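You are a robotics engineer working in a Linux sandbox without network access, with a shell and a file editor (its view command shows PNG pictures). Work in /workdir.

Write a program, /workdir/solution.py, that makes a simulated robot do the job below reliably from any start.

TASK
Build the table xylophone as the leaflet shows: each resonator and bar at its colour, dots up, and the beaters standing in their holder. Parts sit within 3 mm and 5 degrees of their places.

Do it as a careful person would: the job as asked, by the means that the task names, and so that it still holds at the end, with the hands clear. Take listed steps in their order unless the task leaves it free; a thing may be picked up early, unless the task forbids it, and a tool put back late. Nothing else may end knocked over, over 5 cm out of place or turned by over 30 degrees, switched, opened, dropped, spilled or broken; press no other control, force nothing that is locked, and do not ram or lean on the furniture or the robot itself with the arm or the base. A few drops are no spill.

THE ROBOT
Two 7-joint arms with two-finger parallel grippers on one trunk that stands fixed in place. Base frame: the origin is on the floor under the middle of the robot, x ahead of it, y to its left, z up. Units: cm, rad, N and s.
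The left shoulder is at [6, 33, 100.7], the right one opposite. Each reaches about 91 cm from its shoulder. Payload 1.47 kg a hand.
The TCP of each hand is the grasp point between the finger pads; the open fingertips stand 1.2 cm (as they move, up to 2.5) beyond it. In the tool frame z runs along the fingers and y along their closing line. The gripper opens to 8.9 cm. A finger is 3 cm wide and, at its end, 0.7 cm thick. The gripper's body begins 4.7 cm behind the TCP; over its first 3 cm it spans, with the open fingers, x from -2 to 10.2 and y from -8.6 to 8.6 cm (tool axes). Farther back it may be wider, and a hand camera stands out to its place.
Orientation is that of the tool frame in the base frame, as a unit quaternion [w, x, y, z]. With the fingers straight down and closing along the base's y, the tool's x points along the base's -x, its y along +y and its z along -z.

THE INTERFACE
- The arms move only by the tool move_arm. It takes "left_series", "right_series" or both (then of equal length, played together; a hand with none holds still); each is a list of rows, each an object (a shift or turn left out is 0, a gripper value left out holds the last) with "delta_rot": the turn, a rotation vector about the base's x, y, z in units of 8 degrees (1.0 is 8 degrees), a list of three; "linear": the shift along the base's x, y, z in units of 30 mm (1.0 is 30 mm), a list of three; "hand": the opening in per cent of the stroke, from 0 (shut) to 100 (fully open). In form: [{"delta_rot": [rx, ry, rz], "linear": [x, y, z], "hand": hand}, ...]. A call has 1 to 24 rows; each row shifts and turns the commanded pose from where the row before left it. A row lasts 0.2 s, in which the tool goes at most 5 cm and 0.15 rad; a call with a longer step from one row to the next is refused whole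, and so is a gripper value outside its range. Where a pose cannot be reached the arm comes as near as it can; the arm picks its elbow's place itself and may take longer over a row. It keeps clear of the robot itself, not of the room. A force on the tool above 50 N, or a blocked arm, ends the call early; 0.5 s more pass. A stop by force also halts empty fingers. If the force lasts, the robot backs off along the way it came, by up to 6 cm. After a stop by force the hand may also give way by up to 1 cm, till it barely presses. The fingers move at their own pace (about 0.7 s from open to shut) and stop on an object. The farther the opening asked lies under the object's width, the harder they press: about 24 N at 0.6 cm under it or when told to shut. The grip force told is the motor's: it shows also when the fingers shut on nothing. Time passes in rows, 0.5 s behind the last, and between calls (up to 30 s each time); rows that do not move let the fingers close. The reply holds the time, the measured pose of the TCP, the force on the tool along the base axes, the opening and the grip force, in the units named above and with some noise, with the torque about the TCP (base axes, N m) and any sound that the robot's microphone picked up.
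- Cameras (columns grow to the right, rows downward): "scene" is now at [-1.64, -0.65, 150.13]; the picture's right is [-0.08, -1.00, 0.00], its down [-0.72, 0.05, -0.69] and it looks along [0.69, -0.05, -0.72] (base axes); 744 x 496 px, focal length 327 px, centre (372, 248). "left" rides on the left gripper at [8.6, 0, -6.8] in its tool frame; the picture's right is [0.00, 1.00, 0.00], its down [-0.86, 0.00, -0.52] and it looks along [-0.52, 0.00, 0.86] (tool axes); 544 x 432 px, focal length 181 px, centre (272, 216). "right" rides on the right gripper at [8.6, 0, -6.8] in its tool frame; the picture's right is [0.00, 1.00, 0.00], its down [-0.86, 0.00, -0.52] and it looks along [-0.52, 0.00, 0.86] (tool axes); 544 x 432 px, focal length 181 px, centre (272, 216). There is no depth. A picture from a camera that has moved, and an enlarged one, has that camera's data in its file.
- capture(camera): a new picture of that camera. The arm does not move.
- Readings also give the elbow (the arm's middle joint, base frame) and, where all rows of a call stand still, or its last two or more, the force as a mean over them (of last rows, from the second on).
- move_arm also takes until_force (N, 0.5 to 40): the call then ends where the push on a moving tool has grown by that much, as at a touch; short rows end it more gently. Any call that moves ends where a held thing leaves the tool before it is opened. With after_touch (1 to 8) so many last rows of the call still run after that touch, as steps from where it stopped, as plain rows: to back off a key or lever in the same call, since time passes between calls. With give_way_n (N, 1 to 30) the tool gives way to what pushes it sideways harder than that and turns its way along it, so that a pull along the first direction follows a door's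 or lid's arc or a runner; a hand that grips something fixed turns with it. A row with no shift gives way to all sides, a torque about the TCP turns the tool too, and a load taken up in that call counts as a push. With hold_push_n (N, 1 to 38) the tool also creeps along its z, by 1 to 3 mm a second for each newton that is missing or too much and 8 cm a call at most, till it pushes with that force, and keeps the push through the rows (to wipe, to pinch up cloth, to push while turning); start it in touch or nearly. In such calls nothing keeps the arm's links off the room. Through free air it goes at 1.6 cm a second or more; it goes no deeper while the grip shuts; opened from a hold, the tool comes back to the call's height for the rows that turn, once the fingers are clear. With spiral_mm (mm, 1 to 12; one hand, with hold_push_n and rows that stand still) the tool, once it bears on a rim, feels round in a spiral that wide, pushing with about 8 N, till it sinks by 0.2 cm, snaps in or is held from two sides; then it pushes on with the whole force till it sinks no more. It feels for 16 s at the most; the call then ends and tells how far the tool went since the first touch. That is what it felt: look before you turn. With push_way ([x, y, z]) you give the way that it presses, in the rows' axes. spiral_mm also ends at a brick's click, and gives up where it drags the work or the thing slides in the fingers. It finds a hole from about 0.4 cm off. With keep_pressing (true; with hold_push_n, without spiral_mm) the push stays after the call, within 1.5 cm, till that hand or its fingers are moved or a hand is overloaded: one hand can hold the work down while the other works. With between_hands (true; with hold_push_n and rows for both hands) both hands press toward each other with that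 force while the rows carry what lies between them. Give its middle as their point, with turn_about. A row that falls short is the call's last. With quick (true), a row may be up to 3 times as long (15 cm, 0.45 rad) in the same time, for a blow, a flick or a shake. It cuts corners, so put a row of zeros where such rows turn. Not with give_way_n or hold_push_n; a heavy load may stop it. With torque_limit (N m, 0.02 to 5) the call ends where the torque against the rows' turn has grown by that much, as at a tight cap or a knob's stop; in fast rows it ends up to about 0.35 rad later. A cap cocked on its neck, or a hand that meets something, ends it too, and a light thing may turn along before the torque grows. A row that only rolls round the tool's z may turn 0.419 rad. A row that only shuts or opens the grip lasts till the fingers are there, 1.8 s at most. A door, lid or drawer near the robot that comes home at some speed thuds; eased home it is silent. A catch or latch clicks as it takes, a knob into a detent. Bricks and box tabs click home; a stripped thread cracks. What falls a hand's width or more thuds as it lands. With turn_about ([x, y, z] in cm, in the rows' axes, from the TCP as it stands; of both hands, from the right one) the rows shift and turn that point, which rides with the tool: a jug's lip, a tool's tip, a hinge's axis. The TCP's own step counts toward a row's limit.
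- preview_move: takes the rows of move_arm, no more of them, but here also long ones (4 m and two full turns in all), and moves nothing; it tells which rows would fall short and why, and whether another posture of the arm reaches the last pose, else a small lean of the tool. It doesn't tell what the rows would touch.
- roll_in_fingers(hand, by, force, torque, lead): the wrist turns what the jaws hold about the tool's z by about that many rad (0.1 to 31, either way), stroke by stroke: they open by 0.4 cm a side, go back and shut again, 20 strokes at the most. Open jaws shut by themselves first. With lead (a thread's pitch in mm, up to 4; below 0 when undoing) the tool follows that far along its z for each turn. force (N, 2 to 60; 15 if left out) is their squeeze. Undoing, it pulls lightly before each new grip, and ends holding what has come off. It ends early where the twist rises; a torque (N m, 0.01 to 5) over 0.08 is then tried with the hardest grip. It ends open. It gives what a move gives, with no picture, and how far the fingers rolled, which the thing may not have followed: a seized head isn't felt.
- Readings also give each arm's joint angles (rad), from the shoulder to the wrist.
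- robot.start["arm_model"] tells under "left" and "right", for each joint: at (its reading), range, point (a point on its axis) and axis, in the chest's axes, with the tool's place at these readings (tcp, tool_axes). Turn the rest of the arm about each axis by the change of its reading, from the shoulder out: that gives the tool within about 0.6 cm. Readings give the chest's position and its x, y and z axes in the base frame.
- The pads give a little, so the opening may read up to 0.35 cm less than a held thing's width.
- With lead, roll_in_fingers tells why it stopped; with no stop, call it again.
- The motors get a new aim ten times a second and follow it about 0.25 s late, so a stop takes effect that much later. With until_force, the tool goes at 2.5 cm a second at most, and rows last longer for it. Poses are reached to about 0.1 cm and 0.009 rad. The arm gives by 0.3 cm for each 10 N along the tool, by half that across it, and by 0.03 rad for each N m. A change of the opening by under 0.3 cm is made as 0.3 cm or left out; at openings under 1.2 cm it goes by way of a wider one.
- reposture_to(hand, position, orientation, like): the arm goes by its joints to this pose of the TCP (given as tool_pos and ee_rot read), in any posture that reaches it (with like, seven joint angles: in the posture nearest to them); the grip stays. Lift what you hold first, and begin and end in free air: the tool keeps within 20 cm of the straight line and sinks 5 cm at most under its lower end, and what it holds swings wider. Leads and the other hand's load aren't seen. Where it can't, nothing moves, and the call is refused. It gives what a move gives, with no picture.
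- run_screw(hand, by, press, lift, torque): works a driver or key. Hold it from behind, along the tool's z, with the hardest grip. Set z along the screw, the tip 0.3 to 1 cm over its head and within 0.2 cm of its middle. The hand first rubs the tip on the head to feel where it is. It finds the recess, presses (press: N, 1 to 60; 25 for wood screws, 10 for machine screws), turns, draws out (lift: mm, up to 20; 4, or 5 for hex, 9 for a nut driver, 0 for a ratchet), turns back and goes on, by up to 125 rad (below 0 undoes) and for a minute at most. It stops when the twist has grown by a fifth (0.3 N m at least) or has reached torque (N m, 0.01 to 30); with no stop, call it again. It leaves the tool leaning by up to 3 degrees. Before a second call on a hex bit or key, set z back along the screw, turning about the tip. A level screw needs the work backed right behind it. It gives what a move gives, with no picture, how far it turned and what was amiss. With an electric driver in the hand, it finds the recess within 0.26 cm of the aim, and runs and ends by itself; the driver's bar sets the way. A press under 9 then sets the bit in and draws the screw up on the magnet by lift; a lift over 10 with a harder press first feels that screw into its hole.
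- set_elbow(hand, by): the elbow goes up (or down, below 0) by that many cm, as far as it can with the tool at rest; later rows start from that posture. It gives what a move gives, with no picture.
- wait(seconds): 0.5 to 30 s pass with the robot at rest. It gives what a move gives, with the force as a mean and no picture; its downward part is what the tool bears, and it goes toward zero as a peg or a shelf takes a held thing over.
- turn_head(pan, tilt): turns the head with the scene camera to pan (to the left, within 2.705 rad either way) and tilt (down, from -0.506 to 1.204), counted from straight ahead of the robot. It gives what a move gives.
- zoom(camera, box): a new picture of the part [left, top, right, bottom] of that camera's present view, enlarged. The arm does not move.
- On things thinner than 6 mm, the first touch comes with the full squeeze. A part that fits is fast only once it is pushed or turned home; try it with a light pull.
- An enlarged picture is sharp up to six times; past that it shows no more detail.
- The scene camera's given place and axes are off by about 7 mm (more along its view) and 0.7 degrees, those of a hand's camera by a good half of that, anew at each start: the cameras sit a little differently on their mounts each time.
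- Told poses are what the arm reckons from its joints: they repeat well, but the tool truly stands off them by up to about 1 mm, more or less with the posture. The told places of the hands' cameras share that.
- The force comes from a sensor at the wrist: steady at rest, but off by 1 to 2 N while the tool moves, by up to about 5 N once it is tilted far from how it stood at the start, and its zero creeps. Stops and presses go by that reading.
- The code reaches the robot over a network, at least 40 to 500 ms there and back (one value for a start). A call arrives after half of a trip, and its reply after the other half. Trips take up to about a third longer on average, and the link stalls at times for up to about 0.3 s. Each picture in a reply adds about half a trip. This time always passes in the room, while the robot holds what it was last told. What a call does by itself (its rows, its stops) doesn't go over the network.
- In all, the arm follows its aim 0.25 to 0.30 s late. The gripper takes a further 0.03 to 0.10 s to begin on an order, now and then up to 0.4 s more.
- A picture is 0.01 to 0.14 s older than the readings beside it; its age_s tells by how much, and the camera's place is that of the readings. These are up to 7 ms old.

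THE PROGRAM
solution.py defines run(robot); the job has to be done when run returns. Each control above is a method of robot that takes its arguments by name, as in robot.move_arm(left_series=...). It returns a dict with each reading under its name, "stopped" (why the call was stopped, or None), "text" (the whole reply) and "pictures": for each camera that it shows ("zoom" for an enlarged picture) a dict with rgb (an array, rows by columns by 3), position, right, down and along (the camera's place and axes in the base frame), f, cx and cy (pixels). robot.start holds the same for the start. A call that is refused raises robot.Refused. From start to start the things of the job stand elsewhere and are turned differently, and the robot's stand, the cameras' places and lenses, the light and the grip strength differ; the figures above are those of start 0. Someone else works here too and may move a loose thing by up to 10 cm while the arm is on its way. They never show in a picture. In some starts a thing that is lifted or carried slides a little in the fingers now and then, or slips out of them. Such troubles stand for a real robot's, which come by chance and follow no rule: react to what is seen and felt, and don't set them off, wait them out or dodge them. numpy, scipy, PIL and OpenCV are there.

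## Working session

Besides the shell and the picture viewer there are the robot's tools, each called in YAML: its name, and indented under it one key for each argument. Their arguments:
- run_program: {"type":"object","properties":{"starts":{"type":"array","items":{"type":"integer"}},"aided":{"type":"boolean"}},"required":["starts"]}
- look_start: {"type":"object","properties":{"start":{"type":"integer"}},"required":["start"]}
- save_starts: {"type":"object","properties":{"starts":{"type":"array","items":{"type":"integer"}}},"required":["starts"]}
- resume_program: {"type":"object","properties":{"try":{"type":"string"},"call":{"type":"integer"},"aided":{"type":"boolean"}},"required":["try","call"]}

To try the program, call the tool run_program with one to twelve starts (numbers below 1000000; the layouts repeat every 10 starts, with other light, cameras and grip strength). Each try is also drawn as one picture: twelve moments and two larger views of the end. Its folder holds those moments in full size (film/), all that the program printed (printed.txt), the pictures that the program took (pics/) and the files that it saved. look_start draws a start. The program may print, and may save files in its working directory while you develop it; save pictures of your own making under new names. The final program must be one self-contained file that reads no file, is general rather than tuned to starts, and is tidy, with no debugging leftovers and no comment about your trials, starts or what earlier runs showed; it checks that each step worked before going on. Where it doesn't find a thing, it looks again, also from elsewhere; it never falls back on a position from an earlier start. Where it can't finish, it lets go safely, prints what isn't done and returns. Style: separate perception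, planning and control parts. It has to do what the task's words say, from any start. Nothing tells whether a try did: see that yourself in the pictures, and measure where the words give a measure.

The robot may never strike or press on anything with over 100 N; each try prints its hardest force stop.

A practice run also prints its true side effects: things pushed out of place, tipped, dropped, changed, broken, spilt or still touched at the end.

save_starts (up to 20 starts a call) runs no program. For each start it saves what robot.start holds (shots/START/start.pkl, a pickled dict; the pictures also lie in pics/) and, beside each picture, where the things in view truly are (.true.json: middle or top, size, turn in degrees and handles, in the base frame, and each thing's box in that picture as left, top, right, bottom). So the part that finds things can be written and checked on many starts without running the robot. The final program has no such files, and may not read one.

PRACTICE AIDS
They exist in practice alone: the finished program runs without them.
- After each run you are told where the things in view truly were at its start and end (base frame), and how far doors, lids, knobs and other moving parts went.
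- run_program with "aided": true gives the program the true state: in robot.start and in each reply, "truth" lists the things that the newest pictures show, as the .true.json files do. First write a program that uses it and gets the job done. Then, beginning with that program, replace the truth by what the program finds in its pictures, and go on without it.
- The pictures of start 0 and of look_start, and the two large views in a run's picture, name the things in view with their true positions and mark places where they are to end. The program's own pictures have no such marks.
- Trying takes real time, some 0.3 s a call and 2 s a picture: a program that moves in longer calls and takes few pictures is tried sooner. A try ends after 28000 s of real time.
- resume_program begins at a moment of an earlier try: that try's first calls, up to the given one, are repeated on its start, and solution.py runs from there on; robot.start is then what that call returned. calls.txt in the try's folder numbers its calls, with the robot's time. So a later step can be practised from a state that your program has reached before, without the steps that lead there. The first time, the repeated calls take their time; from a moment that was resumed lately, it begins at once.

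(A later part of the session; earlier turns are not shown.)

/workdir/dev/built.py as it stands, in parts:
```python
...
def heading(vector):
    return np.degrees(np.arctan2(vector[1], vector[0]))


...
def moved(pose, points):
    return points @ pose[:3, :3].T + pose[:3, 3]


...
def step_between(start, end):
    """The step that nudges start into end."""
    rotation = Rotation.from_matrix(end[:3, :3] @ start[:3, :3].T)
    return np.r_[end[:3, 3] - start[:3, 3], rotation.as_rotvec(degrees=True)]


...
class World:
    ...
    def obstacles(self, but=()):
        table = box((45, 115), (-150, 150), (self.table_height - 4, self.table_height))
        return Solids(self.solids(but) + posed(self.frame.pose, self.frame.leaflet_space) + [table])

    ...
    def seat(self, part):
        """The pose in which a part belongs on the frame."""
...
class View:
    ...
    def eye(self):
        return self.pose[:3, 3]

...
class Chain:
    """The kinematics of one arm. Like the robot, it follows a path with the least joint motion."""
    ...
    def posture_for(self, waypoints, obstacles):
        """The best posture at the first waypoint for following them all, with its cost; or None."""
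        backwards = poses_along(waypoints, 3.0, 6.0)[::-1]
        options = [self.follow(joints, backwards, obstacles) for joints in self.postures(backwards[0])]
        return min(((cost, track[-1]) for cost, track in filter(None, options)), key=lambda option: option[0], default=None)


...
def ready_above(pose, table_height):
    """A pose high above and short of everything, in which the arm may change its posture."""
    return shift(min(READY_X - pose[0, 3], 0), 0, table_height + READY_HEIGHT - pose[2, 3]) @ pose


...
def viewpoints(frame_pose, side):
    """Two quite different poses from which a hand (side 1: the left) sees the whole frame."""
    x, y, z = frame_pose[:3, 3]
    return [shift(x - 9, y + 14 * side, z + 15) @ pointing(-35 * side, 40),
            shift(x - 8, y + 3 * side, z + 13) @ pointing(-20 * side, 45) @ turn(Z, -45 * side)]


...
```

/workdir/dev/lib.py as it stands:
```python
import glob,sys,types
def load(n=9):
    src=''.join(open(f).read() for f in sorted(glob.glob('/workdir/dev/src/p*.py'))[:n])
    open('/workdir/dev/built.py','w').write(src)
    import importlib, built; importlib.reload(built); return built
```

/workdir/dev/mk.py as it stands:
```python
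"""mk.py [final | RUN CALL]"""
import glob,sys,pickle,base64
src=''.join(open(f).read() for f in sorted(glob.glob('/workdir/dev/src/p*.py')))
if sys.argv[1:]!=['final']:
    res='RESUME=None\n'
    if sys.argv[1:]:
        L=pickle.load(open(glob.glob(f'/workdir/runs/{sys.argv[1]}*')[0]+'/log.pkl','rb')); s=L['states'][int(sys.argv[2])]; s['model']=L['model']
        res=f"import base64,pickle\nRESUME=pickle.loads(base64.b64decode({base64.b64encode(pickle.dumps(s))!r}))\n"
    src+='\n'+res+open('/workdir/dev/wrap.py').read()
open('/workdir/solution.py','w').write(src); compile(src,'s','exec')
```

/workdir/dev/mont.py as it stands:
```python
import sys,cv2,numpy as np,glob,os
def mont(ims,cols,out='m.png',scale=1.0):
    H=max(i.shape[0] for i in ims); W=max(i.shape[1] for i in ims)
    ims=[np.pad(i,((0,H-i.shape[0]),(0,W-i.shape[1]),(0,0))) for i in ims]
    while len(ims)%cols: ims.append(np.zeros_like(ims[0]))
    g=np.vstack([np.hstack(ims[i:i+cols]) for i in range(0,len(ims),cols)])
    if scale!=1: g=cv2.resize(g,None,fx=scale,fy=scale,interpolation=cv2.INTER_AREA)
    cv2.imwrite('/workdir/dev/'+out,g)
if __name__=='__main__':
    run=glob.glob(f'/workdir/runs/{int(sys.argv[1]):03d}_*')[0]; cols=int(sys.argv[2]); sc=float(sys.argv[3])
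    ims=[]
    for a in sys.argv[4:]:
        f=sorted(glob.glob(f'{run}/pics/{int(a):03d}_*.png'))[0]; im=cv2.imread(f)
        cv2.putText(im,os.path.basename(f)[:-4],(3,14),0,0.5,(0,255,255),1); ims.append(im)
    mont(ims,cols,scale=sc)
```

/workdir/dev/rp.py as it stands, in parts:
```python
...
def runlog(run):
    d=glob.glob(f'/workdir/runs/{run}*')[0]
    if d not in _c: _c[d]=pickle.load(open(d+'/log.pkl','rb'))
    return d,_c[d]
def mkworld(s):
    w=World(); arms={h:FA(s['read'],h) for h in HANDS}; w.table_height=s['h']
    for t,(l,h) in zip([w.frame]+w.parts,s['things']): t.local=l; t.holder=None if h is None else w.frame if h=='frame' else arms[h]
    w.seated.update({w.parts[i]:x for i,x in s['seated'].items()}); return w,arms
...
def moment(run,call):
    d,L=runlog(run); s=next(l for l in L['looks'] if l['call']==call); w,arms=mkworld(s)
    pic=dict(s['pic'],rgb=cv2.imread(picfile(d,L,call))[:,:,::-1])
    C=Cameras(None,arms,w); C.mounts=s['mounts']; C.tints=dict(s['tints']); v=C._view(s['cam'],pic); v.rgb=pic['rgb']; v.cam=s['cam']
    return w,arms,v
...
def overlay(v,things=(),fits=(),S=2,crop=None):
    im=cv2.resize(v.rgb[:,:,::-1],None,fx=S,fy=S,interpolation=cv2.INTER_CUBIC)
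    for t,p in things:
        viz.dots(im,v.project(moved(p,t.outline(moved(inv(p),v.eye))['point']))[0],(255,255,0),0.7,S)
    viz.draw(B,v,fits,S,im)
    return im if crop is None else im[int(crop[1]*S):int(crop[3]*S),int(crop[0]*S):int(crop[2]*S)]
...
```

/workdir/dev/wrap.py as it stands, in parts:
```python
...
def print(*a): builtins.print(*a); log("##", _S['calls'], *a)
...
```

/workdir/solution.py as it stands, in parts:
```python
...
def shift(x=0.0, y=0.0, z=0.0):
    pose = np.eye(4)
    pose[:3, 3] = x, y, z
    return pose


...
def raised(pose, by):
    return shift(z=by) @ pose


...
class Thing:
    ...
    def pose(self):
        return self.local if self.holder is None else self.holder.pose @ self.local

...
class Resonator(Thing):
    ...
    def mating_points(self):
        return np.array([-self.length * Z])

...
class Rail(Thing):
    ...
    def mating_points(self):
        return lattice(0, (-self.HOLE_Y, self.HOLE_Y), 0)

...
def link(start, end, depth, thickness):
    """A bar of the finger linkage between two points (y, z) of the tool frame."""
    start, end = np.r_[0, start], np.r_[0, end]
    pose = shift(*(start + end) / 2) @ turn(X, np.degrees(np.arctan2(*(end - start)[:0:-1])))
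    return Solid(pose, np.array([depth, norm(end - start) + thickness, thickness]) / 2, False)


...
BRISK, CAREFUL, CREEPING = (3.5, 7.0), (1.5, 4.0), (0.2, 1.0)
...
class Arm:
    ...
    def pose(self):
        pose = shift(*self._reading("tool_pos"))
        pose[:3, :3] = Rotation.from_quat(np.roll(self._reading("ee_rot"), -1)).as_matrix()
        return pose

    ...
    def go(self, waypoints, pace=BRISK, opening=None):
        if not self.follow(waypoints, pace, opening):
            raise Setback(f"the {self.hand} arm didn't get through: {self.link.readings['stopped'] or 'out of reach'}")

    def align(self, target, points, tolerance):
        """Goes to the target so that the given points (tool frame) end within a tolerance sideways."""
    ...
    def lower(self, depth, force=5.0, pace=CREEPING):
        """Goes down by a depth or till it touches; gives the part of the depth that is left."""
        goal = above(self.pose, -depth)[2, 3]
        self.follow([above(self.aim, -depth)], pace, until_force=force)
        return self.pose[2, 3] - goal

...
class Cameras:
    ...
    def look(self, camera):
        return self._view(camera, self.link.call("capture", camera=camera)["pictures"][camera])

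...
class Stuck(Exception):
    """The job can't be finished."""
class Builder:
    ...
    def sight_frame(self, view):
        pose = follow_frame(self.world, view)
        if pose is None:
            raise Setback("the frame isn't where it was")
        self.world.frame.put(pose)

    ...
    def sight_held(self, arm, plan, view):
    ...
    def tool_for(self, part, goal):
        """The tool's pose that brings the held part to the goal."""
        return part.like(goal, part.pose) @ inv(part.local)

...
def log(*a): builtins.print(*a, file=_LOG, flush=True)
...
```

```bash
cd /workdir/dev; export OMP_NUM_THREADS=1; grep -E "==|##|SLID|stopped|seated_pose" ../runs/016_start22/out.txt | cut -c1-150
```

```text
== 27 cpu15 red resonator left c0.3/0.0  pick [ 56.26 -30.85  83.64] az-40.9 p50.0 r0.0 o5.0 place [78.03 17.96 86.39] az-23.3 p50.0 r0.0
       seated_pose red resonator [-0.01 -0.02 -0.04 -0.    0.    0.  ] s0.98 n99
== 47 cpu16 orange resonator left c0.5/0.0  pick [53.22 32.45 82.75] az-5.5 p50.0 r-0.0 o5.0 place [77.78 13.63 87.59] az-13.2 p49.9 r-0.1
       seated_pose orange resonator [ 0.   -0.   -0.01 -0.    0.    0.  ] s0.71 n72
== 68 cpu17 yellow resonator right c0.4/0.0  pick [ 54.19 -46.02  81.95] az-5.4 p50.0 r-0.0 o5.0 place [77.69  8.8  86.44] az36.8 p50.0 r-0.1
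       seated_pose yellow resonator [-0.08 -0.02 -0.    0.   -0.   -0.  ] s0.80 n81
== 92 cpu17 green resonator left c0.6/0.0  pick [53.33 45.92 81.52] az9.5 p50.0 r0.0 o5.0 place [77.35  5.41 87.25] az-23.4 p49.9 r0.1
       seated_pose green resonator [-0.03  0.01 -0.02 -0.    0.   -0.  ] s0.96 n97
== 113 cpu18 teal resonator left c0.4/0.0  pick [ 56.75 -19.32  80.84] az-43.9 p50.0 r-0.0 o5.0 place [77.25  1.5  86.44] az-43.2 p50.0 r0.0
       seated_pose teal resonator [-0.1  -0.   -0.05 -0.    0.01  0.  ] s1.00 n101
== 135 cpu19 blue resonator left c0.5/0.0  pick [60.02 37.55 80.21] az-6.5 p50.0 r0.0 o5.0 place [77.03 -2.71 86.39] az-43.4 p49.9 r0.1
       seated_pose blue resonator [-0.01 -0.07 -0.03 -0.    0.    0.  ] s0.97 n98
== 155 cpu19 purple resonator right c0.4/0.0  pick [ 58.24 -38.64  79.74] az2.2 p50.0 r-0.0 o5.0 place [76.73 -8.01 86.41] az36.7 p49.9 r-0.1
       SLID [ 0.03  0.07  0.2   0.    0.01 -0.  ]
       seated_pose purple resonator [ 0.01 -0.05 -0.04 -0.    0.   -0.  ] s0.95 n96
== 176 cpu21 pink resonator right c0.3/0.0  pick [55.89 24.64 79.47] az44.9 p50.0 r-0.0 o5.0 place [ 76.45 -12.12  86.52] az36.5 p49.6 r0.1
       seated_pose pink resonator [-0.08 -0.05 -0.01  0.    0.   -0.  ] s0.66 n67
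== 196 cpu22 pin rail 1 left c0.4/0.0  pick [51.06 -0.79 78.62] az-0.4 p57.9 r-0.0 o6.2 place [82.01  2.86 88.15] az-6.6 p57.9 r0.3
       seated_pose pin rail 1 [ 0.   -0.03  0.03  0.15  0.   -0.12] s0.72 n122
== 222 cpu23 pin rail 2 left c0.3/0.0  pick [59.91  1.99 78.68] az-2.2 p57.9 r-0.1 o6.2 place [72.47  3.38 88.12] az-0.3 p58.1 r0.1
       seated_pose pin rail 2 [-0.02 -0.01  0.02  0.11 -0.03 -0.04] s0.69 n119
== 246 cpu24 red bar left c0.3/0.0  pick [72.01 27.   76.96] az-1.2 p55.9 r0.0 o4.5 place [77.7  17.86 88.46] az-3.5 p56.1 r0.2
       seated_pose red bar [ 0.02 -0.07  0.07 -0.   -0.1   0.28] s0.85 n105
== 266 cpu26 orange bar right c2.1/0.7  pick [ 70.38 -39.    77.13] az-2.0 p47.9 r-0.0 o4.5 place [74.83 13.73 88.55] az-3.6 p48.0 r0.2
       seated_pose orange bar [ 0.04 -0.01  0.03  0.01  0.03 -0.29] s0.83 n153
== 287 cpu27 yellow bar left c0.5/0.0  pick [74.75 38.5  77.02] az4.5 p55.9 r0.0 o4.5 place [77.19  9.42 88.55] az-3.3 p55.8 r-0.1
       seated_pose yellow bar [-0.05  0.01  0.    0.    0.06  0.05] s0.95 n138
== 306 cpu28 green bar right c0.7/0.1  pick [ 73.12 -26.19  76.98] az1.3 p56.0 r0.0 o4.5 place [75.4   5.46 88.74] az-3.1 p55.8 r-0.2
       seated_pose green bar [-0.02 -0.05  0.03  0.   -0.01  0.37] s0.92 n134
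== 328 cpu29 teal bar right c0.8/0.0  pick [ 76.96 -48.37  77.02] az-31.3 p55.9 r-0.0 o4.5 place [76.68  1.1  88.67] az-3.3 p55.5 r-0.1
       seated_pose teal bar [ 0.04 -0.02  0.01  0.01  0.05 -0.09] s0.91 n123
== 348 cpu30 blue bar left c0.5/0.0  pick [75.46 32.56 77.03] az3.7 p55.9 r-0.0 o4.5 place [76.45 -3.09 88.65] az-3.4 p55.6 r-0.0
       seated_pose blue bar [-0.05 -0.06  0.01 -0.   -0.02  0.31] s0.92 n126
== 368 cpu31 purple bar left c0.7/0.0  pick [72.39 47.05 77.  ] az25.8 p56.0 r0.0 o4.5 place [76.2  -7.17 88.81] az-3.3 p55.9 r0.2
       seated_pose purple bar [-0.04 -0.03 -0.02  0.    0.03  0.34] s0.94 n125
== 388 cpu32 pink bar right c0.5/0.0  pick [ 71.36 -33.42  77.  ] az-2.5 p55.9 r-0.0 o4.5 place [ 75.92 -11.4   88.85] az-3.4 p55.9 r0.1
       seated_pose pink bar [-0.06  0.    0.01  0.01  0.05 -0.06] s0.90 n114
== 409 cpu41 beater 2 right c3.1/1.4 STAGE pick [67.01 17.67 77.34] az-3.9 p46.5 r-22.5 o1.7 place [55.09 25.88 77.64] az40.0 p42.0 r0.0
## 413 beater 2: things aren't where they were
== 413 cpu49 beater 2 left c2.7/0.8 STAGE pick [64.65 12.34 77.25] az-72.8 p44.0 r-15.0 o1.7 place [58.76 28.96 77.46] az40.0 p42.0 r0.0
 423 t744 move l n11 [64.6  12.32 77.07] az-73.2 p44.1 r-15.2 w1.71 F[0.2, 0.2, 1.1] G stopped in row 9 (left hand): the force on the tool changed by 
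 431 t760 move l n11 [58.81 29.04 77.38] az39.6 p41.8 r0.2 w0.81 F[0.0, -0.2, 1.1] G stopped in row 10 (left hand): the force on the tool changed by a
== 433 cpu49 beater 2 right c1.0/0.0  pick [58.74 28.97 76.98] az39.4 p42.0 r0.5 o3.2 place [ 78.23 -18.58  87.43] az12.0 p45.5 r0.2
 443 t787 move r n11 [58.84 28.89 76.84] az40.5 p41.9 r0.4 w3.19 F[0.6, -1.9, 1.1] G stopped in row 9 (right hand): the force on the tool changed by a
       seated_pose beater 2 [ 0.58  0.74  0.09 -1.69 -0.57  0.  ] s0.96 n86
## 459 Stopped: no way was found for the beater 1
## 459 Not in place: beater 1
```

```bash
cd /workdir/dev; export OMP_NUM_THREADS=1; python3 - <<'E'
from rp import *
ims=[]
for r,c in (('016_start25',37),('016_start25',45),('016_start25',49),('016_start25',66)):
    w,a,v=moment(r,c); p=w.resonators[0]
    ims.append(overlay(v,[(w.frame,w.frame.pose),(p,p.pose)],S=3.6,crop=(180,160,370,330)))
mont(ims,2)
d,L=runlog('016_start25'); print(L['end']['h'],L['end']['things'][0][0][:3,3]); [print(k,step_between(np.eye(4),m)) for k,m in L['end']['mounts'].items()]
w,a=mkworld(L['end']); print(moved(w.resonators[0].pose,np.array([[0,0,-4.1]])), w.seat(w.resonators[0])[:3,3])
E
```

```text
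73.96515366392173 [77.36  0.98 83.45]
scene [-0.11  0.18 -1.24 -0.02 -0.16  0.21]
left [ 0.16 -0.04  0.75  0.11 -0.11 -0.33]
right [ 0.67  0.02 -0.11  0.   -0.07  0.13]
[[77.34 15.72 88.3 ]] [77.24 15.67 84.86]
```

View /workdir/dev/m.png

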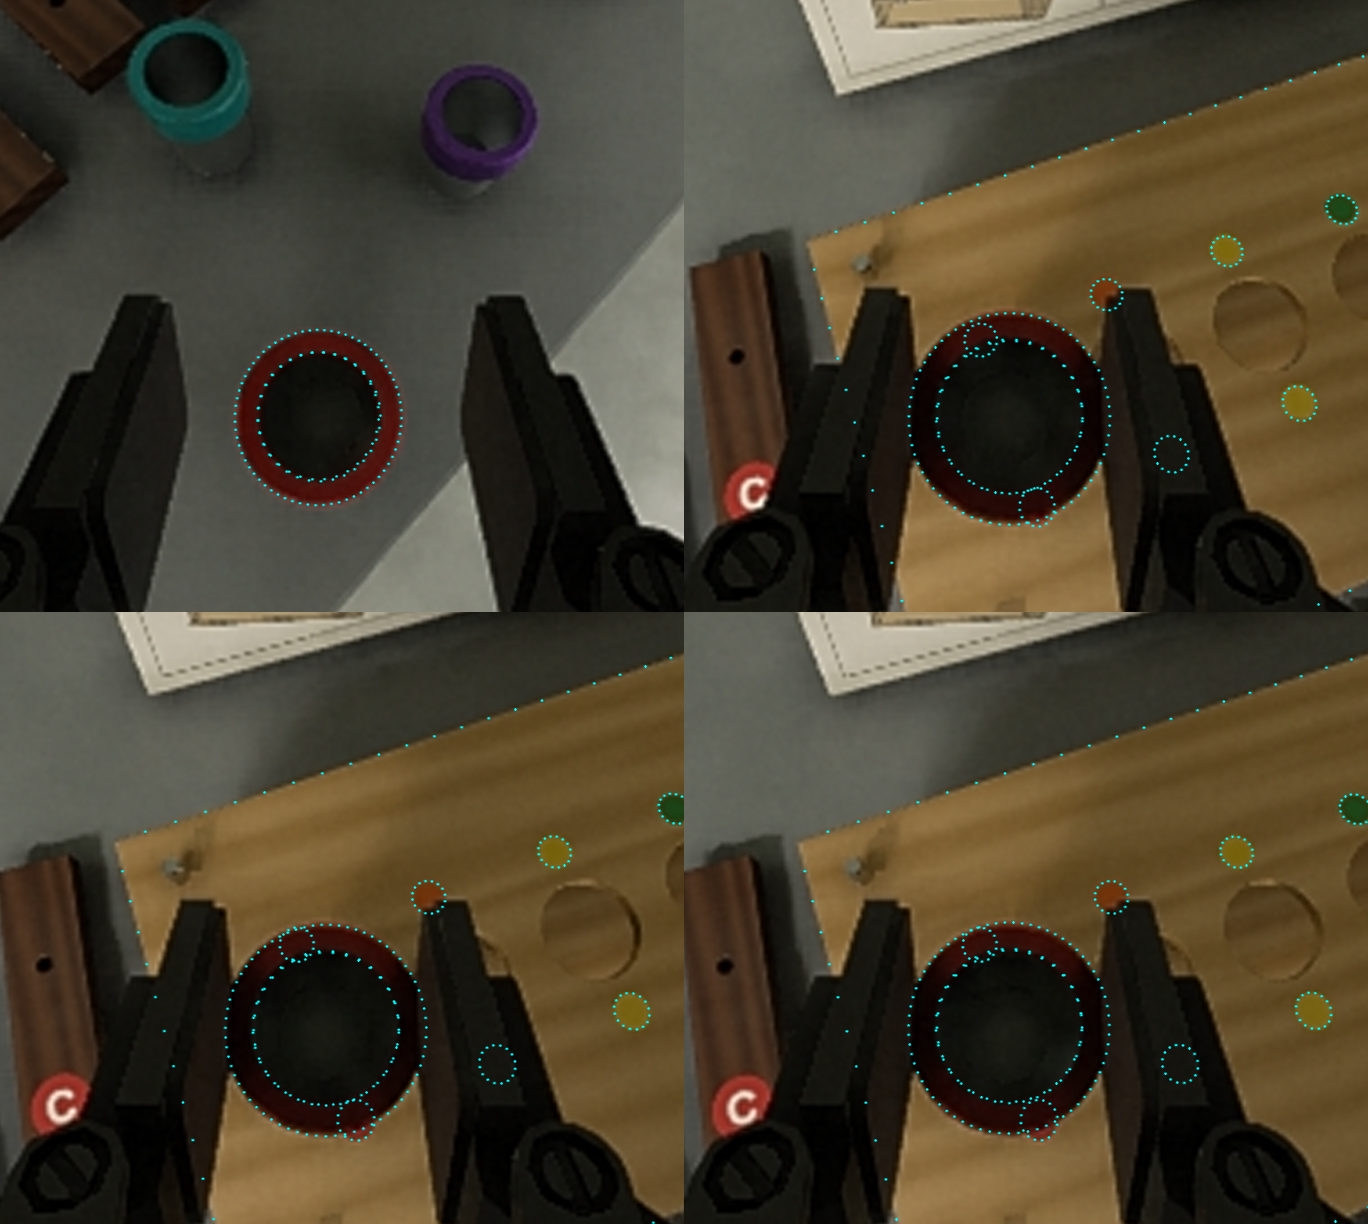

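```bash
cd /workdir/dev; export OMP_NUM_THREADS=1; python3 mk.py 016_start25 32; cat >> ../solution.py <<'E'

def insert(self, arm, plan):
    world, part = self.world, plan.part
    for _ in range(2):
        view = self.cameras.look(arm.hand); self.sight_held(arm, plan, view); self.sight_frame(view)
        seated = self.tool_for(part, world.seat(part)); hover = raised(seated, part.entry + 0.45)
        arm.go([hover], CAREFUL)
    pts = moved(part.local, part.mating_points())
    for dx in (0, -0.15, 0.15, -0.3, 0.3):
        for dy in (0, -0.15, 0.15, -0.3, 0.3):
            arm.align(shift(dx, dy) @ hover, pts, 0.06)
            e0 = (moved(arm.pose, pts) - moved(hover, pts))[0]
            f0 = np.array(self.link.readings[arm.hand + '_contact_force'])
            arm.lower(2.0)
            e = (moved(arm.pose, pts) - moved(hover, pts))[0]
            log('GRID', e0, e, np.array(self.link.readings[arm.hand + '_contact_force']) - f0, (self.link.readings['stopped'] or '')[:20])
            arm.go([raised(arm.aim, hover[2, 3] - arm.pose[2, 3])], CAREFUL)
        self.cameras.look(arm.hand)
    raise Stuck('done')
Builder.insert = insert
E
```

```text
(no output)
```

resume_program:
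  try: "016_start25"
  call: 32

```text
start 25: the program ran to its end; ended at 246 s after 144 calls; force stops 0; side effects: xylo tube red is still touched; picture: runs/017_start25/film.png
truly, at the start (base frame, cm): xylophone frame middle [77.4, -0.8, 79.4], turned -90.0 degrees; pin rail middle [55.1, -0.6, 76.0], turned -87.0 degrees; pin rail middle [61.6, 0.5, 76.0], turned -90.0 degrees; red resonator middle [53.2, -28.5, 78.1], turned 100.0 degrees; red dot bar middle [78.0, 26.2, 74.7], turned -94.0 degrees; orange resonator middle [62.2, 31.5, 77.6], turned 84.0 degrees; orange dot bar middle [77.4, -37.2, 74.7], turned -91.0 degrees; yellow resonator middle [58.5, -48.9, 77.2], turned 89.0 degrees; yellow dot bar middle [82.0, 38.3, 74.7], turned -97.0 degrees; green resonator middle [57.1, 49.1, 77.1], turned 63.0 degrees; green dot bar middle [74.4, -25.9, 74.7], turned -88.0 degrees; teal resonator middle [63.0, -32.6, 76.7], turned 114.0 degrees; teal dot bar middle [73.4, -47.0, 74.7], turned -102.0 degrees; blue resonator middle [53.0, 29.5, 76.4], turned 85.0 degrees; blue dot bar middle [77.4, 32.0, 74.7], turned -90.0 degrees; purple resonator middle [56.0, -38.2, 76.2], turned 90.0 degrees
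truly, at the end (base frame, cm): xylophone frame middle [77.3, -0.8, 79.4], turned -90.0 degrees; pin rail middle [55.1, -0.6, 76.0], turned -87.0 degrees; pin rail middle [61.6, 0.5, 76.0], turned -90.0 degrees; red resonator middle [77.4, 16.1, 88.1], turned 125.0 degrees; red dot bar middle [78.0, 26.2, 74.7], turned -94.0 degrees; orange resonator middle [62.2, 31.5, 77.6], turned 84.0 degrees; orange dot bar middle [77.4, -37.2, 74.7], turned -91.0 degrees; yellow resonator middle [58.5, -48.9, 77.2], turned 89.0 degrees; yellow dot bar middle [82.0, 38.3, 74.7], turned -97.0 degrees; green resonator middle [57.1, 49.1, 77.1], turned 63.0 degrees; green dot bar middle [74.4, -25.9, 74.7], turned -88.0 degrees; teal resonator middle [63.0, -32.6, 76.7], turned 114.0 degrees; teal dot bar middle [73.4, -47.0, 74.7], turned -102.0 degrees; blue resonator middle [53.0, 29.5, 76.4], turned 85.0 degrees; blue dot bar middle [77.4, 32.0, 74.7], turned -90.0 degrees; purple resonator middle [56.0, -38.2, 76.2], turned 90.0 degrees
Stopped: done
Not in place: red resonator, orange resonator, yellow resonator, green resonator, teal resonator, blue resonator, purple resonator, pink resonator, pin rail 1, pin rail 2, red bar, orange bar, yellow bar, green bar, teal bar, blue bar, purple bar, pink bar, beater 1, beater 2
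```

```bash
cd /workdir/dev; grep GRID ../runs/017*/out.txt; grep -m1 -B2 -A2 stopped ../runs/017*/calls.txt | cut -c1-600
```

```text
GRID [-0.05  0.02 -0.08] [ 0.   -0.02 -2.06] [-0.4 -0.3 -0.2] 
GRID [-0.02 -0.15 -0.09] [-0.03 -0.17 -2.11] [-0.3  0.2 -0.3] 
GRID [-0.03  0.1  -0.05] [-0.01 -0.   -1.04] [ 0.6 -1.4  0.6] stopped in row 10 (l
GRID [-0.03 -0.26 -0.05] [ 0.01 -0.17 -1.03] [-0.2  0.4  0.8] stopped in row 9 (le
GRID [ 0.05  0.32 -0.01] [ 0.01  0.31 -0.66] [-0.5 -0.4  1.3] stopped in row 8 (le
GRID [-0.13  0.04 -0.03] [-0.03  0.01 -1.09] [ 0.  -0.3  1.1] stopped in row 10 (l
GRID [-0.16 -0.2  -0.01] [-0.02 -0.18 -1.04] [ 0.9 -0.3  0.7] stopped in row 10 (l
GRID [-0.11  0.13 -0.04] [-0.04 -0.   -1.05] [ 0.2 -1.2  1.4] stopped in row 10 (l
GRID [-0.11 -0.3  -0.  ] [-0.02 -0.17 -1.01] [-0.1  0.9  1.1] stopped in row 8 (le
GRID [-0.16  0.32  0.01] [-0.14  0.32 -0.65] [-0.4 -0.3  0.7] stopped in row 7 (le
GRID [ 0.16  0.01 -0.  ] [ 0.15  0.   -1.07] [-0.1  0.1  1.1] stopped in row 10 (l
GRID [ 0.13 -0.2  -0.04] [ 0.07 -0.14 -1.99] [ 0.2 -0.4  0.3] 
GRID [ 0.11  0.11 -0.06] [ 0.21  0.19 -0.68] [0.2 0.5 1.4] stopped in row 8 (le
GRID [ 0.15 -0.36  0.  ] [ 0.2  -0.21 -0.92] [0. 0. 0.] stopped in row 8 (le
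GRID [0.19 0.34 0.05] [ 0.25  0.35 -0.68] [-0.1  0.4  0.9] stopped in row 9 (le
GRID [-0.34  0.02 -0.01] [-0.3  -0.02 -0.67] [ 0.1 -0.1  0.9] stopped in row 8 (le
GRID [-0.28 -0.14 -0.05] [-0.26 -0.15 -0.67] [0.2 0.  1.2] stopped in row 8 (le
GRID [-0.33  0.1  -0.01] [-0.33  0.08 -0.68] [ 0.  -0.1  0.6] stopped in row 8 (le
GRID [-0.26 -0.34 -0.01] [-0.21 -0.31 -0.67] [-0.1 -0.2  1.2] stopped in row 8 (le
GRID [-0.3   0.34  0.01] [-0.3   0.3  -0.66] [0.2 0.3 0.9] stopped in row 8 (le
GRID [ 0.3   0.03 -0.05] [ 0.28 -0.02 -1.1 ] [0.5 0.  0.7] stopped in row 10 (l
GRID [ 0.34 -0.14 -0.06] [ 0.34 -0.12 -2.  ] [-0.4  0.  -0.1] 
GRID [0.24 0.17 0.03] [ 0.38  0.19 -0.66] [0.1 0.2 0.7] stopped in row 8 (le
GRID [ 0.28 -0.28 -0.03] [ 0.34 -0.25 -1.01] [0.2 0.4 0.3] stopped in row 9 (le
GRID [ 0.21  0.36 -0.04] [ 0.26  0.3  -0.63] [-0.2  0.5  0.6] stopped in row 8 (le
```

```bash
cd /workdir/dev; export OMP_NUM_THREADS=1; cat > t19.py <<'E'
from rp import *
for r in ('016_start26','016_start21','016_start23','016_start24','016_start25'):
    d,L=runlog(r); s=L['end'] if r.endswith('26') else L['looks'][2]; w,a=mkworld(s); ch=Chain(L['model']['left'],np.array(s['read']['chest position']))
    poses=viewpoints(w.frame.pose,1); wp=[ready_above(poses[0],w.table_height)]+poses
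    print(r,w.frame.pose[:3,3],heading(w.frame.pose[:3,0]),wp[0][:3,3],ch.posture_for(wp,w.obstacles()),s['read']['left_joint angles'])
print(ch.limits)
E
python3 t19.py; cat t9.py
```

```text
016_start26 [78.6   1.16 82.67] 2.27585791637121 [ 60.    15.16 105.23] (np.float64(0.5117973735399758), array([-1.35,  0.66,  1.79,  2.14, -0.85,  0.56,  0.24])) [-0.14, -0.867, -0.592, 2.616, 0.054, 0.651, -0.731]
016_start21 [81.34  1.91 82.7 ] -2.633111653682438 [ 60.    15.91 105.26] (np.float64(0.5029097927531853), array([-1.37,  0.68,  1.79,  2.15, -0.85,  0.57,  0.22])) [-0.801, 0.817, 1.232, 1.761, -0.916, 0.501, 0.133]
016_start23 [78.66  0.8  84.14] 4.64335936852787 [ 60.   14.8 106.7] (np.float64(0.4994287182100928), array([-1.35,  0.66,  1.82,  2.11, -0.82,  0.6 ,  0.23])) [-0.871, 0.74, 1.288, 1.861, -0.902, 0.471, 0.176]
016_start24 [83.81  3.57 83.87] -0.2558402152682283 [ 60.    17.57 106.43] (np.float64(0.4937034032743954), array([-1.42,  0.71,  1.84,  2.14, -0.83,  0.61,  0.18])) [-0.777, 0.876, 1.243, 1.648, -0.894, 0.571, 0.049]
016_start25 [78.34  0.65 82.63] 0.6236446073902366 [ 60.    14.65 105.19] (np.float64(0.5119489301642182), array([-1.34,  0.65,  1.78,  2.14, -0.85,  0.56,  0.25])) [-0.852, 0.733, 1.251, 1.88, -0.908, 0.44, 0.183]
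[[-3.05  3.05]
 [-2.02  2.06]
 [-3.05  3.05]
 [-0.05  3.16]
 [-3.05  3.05]
 [-1.66  3.11]
 [-3.05  3.05]]
import lib; B=lib.load(4); from built import *
import pickle,time,sys
np.set_printoptions(precision=2,suppress=True,linewidth=170)
cal=pickle.load(open('cal.pkl','rb')); lay=pickle.load(open('lay.pkl','rb'))
S=pickle.load(open('/workdir/shots/0/start.pkl','rb'))
chains={h:Chain(S['arm_model'][h],np.array(S['chest position'])) for h in HANDS}
def world(s):
    w=World(); w.frame.put(levelled(cal[s]['frame'])); w.table_height=w.frame.pose[2,3]-9.44
    for th,p in zip(w.resonators+w.bars+w.rails+w.beaters,lay[s]):
        if isinstance(th,Bar) and p[0,0]<0: p=p@turn(Z,180)
        th.put(p)
    return w
def desc(T): return f"az{heading(T[:3,2]):.0f} p{np.degrees(np.arccos(-T[2,2])):.0f} r{np.degrees(np.arcsin(T[2,1])):.0f}"
def show(p,t): 
    print(f"  {p.part.name:16s}{p.hand[0]} {'STAGE '+str(p.spot[:2,3].round(0)) if p.spot is not None else ''} c{p.cost:.1f}/{p.grasp.cost:.1f} pick {desc(p.carry[0])} o{p.opening} place {desc(p.carry[-1])} lift{p.carry[1][2,3]-p.carry[0][2,3]:.0f} {time.time()-t:.1f}s")
def seat(w,p): side=w.side_for(p); p.put(w.seat(p),w.frame); w.seated[p]=side
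def sim(w,verbose=True,skip=0):
    area=cv2.convexHull(np.concatenate([moved(p.pose,skin(p.solids[0],9))[:,:2] for p in w.parts]).astype(np.float32)); st=[]
    for k,step in enumerate((w.resonators[:4],w.resonators[4:],sorted(w.rails,key=lambda r:r.pose[0,3]),w.bars[:4],w.bars[4:],sorted(w.beaters,key=lambda r:r.pose[1,3]))):
        todo=list(step)
        if k<skip: [seat(w,p) for p in todo]; continue
        while todo:
            t=time.time(); Ps=[Planner(w,chains,p) for p in todo]; plan=None
            for limit in (3.0,10):
                plan=plan or next(filter(None,(P.transfer(P.part.pose,limit=limit) for P in Ps)),None) or next(filter(None,(P.by_way_of_table(area,limit) for P in Ps)),None)
            if not plan: print('  FAIL',[p.name for p in todo],round(time.time()-t)); 
            elif verbose or plan.spot is not None or plan.cost>2: show(plan,t)
            for p in ([plan.part] if plan else list(todo)):
                if plan and plan.spot is not None: p.put(plan.spot)
                else: seat(w,p); todo.remove(p)
if __name__=='__main__':
    for s in map(int,sys.argv[3:]): print(s); sim(world(s),int(sys.argv[1]),int(sys.argv[2]))
```

```bash
cd /workdir/dev; export OMP_NUM_THREADS=1; grep -A12 "== 409" ../runs/016_start22/out.txt | cut -c1-160; grep "follow_loose" ../runs/016_start22/out.txt | awk '{print}' | grep -v "s0.9\|s1.0" | cut -c1-130;  python3 - <<'E'
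from rp import *
ims=[]
for r,c in (('016_start22',25),('016_start22',413),('016_start22',417),('016_start22',459)):
    w,a,v=moment(r,c)
    ims.append(overlay(v,[(p,p.pose) for p in w.beaters if p.local is not None],S=1.2))
mont(ims,2)
w,a=mkworld(runlog(r)[1]['end']); print(w.frame.pose); [print(p.pose) for p in w.beaters]
E
```

```text
== 409 cpu41 beater 2 right c3.1/1.4 STAGE pick [67.01 17.67 77.34] az-3.9 p46.5 r-22.5 o1.7 place [55.09 25.88 77.64] az40.0 p42.0 r0.0
 410 t706 move r n11 [ 59.93 -11.44 106.01] az-3.0 p56.5 r-0.5 w3.6 F[0.9, -2.3, 0.0]   
 411 t710 repo r n0 [ 60.    17.67 105.93] az-3.9 p46.5 r-22.4 w3.6 F[0.8, -1.8, -0.4]   
 412 t713 move r n11 [65.31 14.32 86.34] az-3.9 p46.5 r-22.4 w1.71 F[0.4, -1.8, 0.4]   
 413 look right
       follow_loose beater 2 [ 0.04 -0.1  -0.01 -0.    0.   -0.01] s0.83 n20
## 413 beater 2: things aren't where they were
== 413 cpu49 beater 2 left c2.7/0.8 STAGE pick [64.65 12.34 77.25] az-72.8 p44.0 r-15.0 o1.7 place [58.76 28.96 77.46] az40.0 p42.0 r0.0
 414 t724 move r n10 [ 59.94  14.31 105.96] az-3.9 p46.5 r-22.4 w1.71 F[0.6, -2.1, -0.1]   
 415 t728 repo r n0 [ 37.99 -56.03 107.95] az-0.2 p45.0 r0.3 w1.71 F[0.6, -2.2, 0.4]   
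 416 t732 repo l n0 [ 60.02  12.33 105.95] az-72.8 p44.0 r-14.8 w3.6 F[0.1, 0.1, 0.2]   
 417 t734 move l n9 [62.19 12.31 86.26] az-73.2 p44.1 r-15.2 w1.71 F[0.1, 0.1, 0.7]   
 418 look left
       follow_loose yellow resonator [ 0.21 -0.03 -0.   -0.   -0.    0.  ] s0.28 n31
       follow_loose purple resonator [-0.08  0.01 -0.02 -0.    0.    0.  ] s0.88 n89
       follow_loose pink resonator [ 0.01  0.03  0.01  0.   -0.    0.  ] s0.75 n76
       follow_loose pin rail 1 [ 0.06  0.07  0.04  0.1  -0.02  0.1 ] s0.79 n160
       follow_loose pin rail 1 [-0.02 -0.03  0.04  0.05 -0.02 -0.03] s0.80 n171
       follow_loose pin rail 2 [-0.1   0.01 -0.01  0.03 -0.02 -0.  ] s0.77 n154
       follow_loose pin rail 2 [ 0.01 -0.04  0.02  0.04 -0.03  0.01] s0.73 n154
       follow_loose orange bar [ 0.01  0.02  0.01  0.    0.02 -0.07] s0.89 n186
       follow_loose teal bar [ 0.   -0.03 -0.02  0.01  0.01 -0.13] s0.88 n166
       follow_loose beater 2 [ 0.04 -0.1  -0.01 -0.    0.   -0.01] s0.83 n20
       follow_loose beater 2 [-0.03 -0.03 -0.03  0.03 -0.    0.07] s0.81 n117Traceback (most recent call last):
  File "<stdin>", line 4, in <module>
  File "/workdir/dev/rp.py", line 23, in moment
    d,L=runlog(run); s=next(l for l in L['looks'] if l['call']==call); w,arms=mkworld(s)
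                       ~~~~^^^^^^^^^^^^^^^^^^^^^^^^^^^^^^^^^^^^^^^^^^
StopIteration
```

View /workdir/dev/m.png

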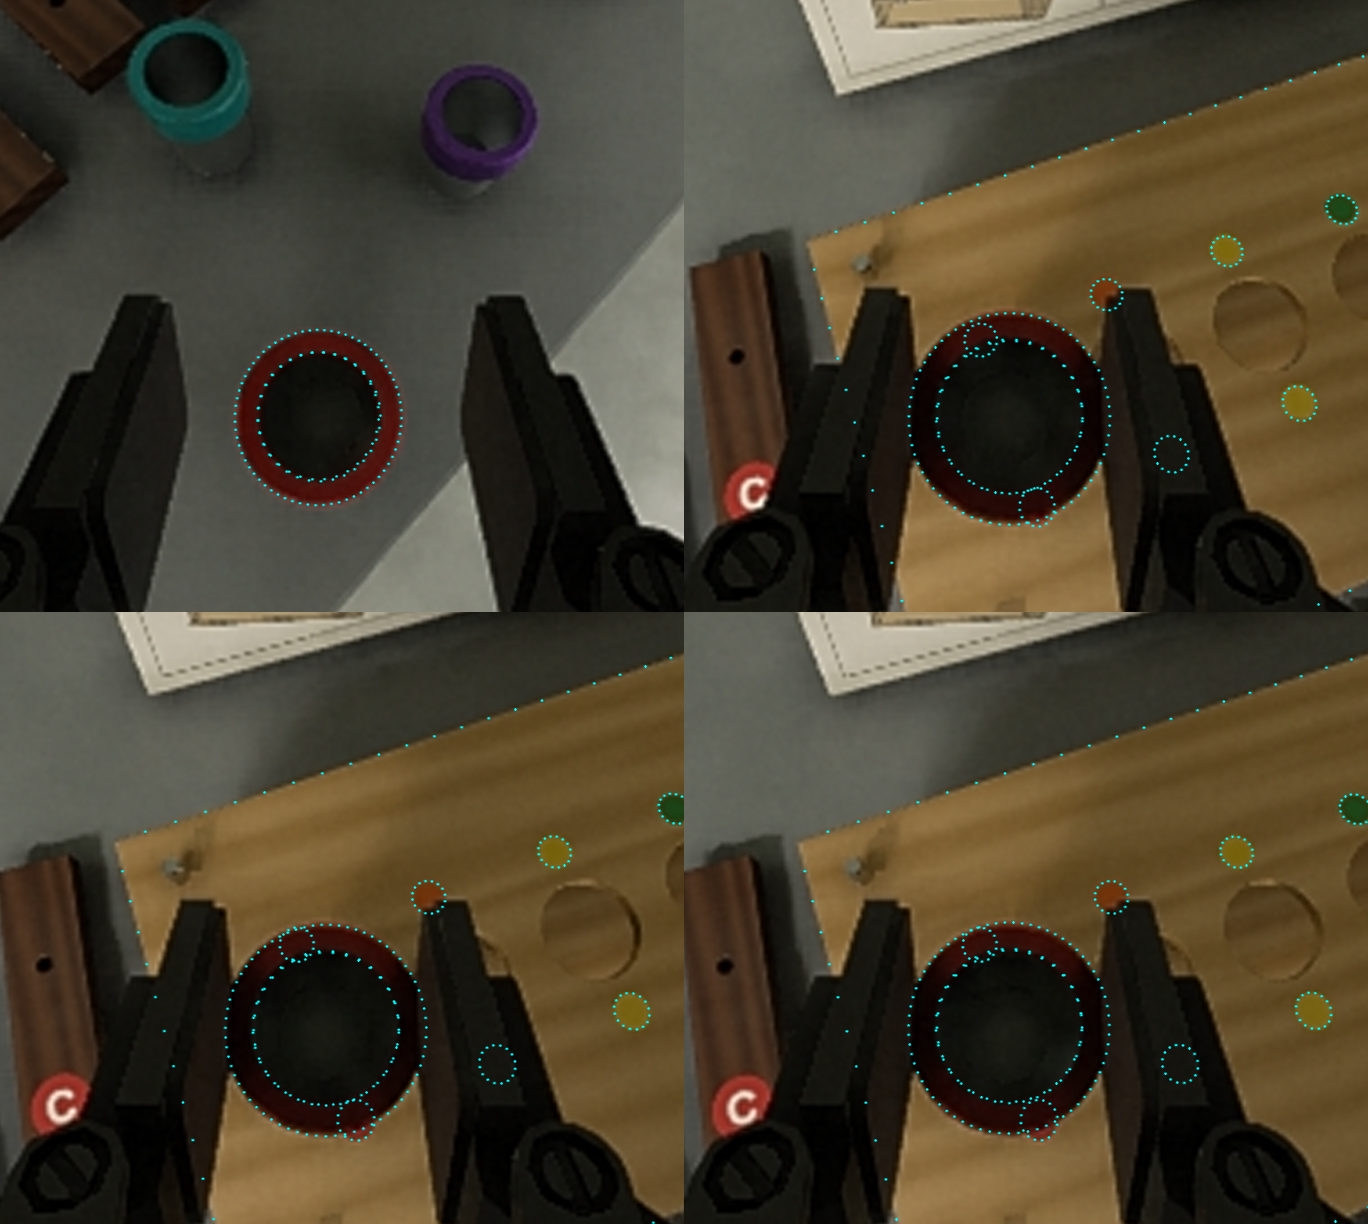

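```bash
cd /workdir/dev; export OMP_NUM_THREADS=1; python3 - <<'E'
from rp import *
ims=[]
for r,c in (('016_start22',25),('016_start22',413),('016_start22',418),('016_start22',459)):
    w,a,v=moment(r,c)
    ims.append(overlay(v,[(p,p.pose) for p in w.beaters if p.local is not None],S=1.1))
mont(ims,2)
w,a=mkworld(runlog(r)[1]['end']); print(w.frame.pose); [print(p.pose) for p in w.beaters]
E
```

```text
[[ 1.    0.06  0.   77.95]
 [-0.06  1.   -0.    2.93]
 [-0.    0.    1.   83.56]
 [ 0.    0.    0.    1.  ]]
[[  0.03  -0.55  -0.83  65.64]
 [  0.02   0.83  -0.55 -19.89]
 [  1.    -0.     0.04  75.03]
 [  0.     0.     0.     1.  ]]
[[  1.     0.06  -0.01  80.86]
 [ -0.06   1.     0.03 -17.63]
 [  0.01  -0.03   1.    94.66]
 [  0.     0.     0.     1.  ]]
```

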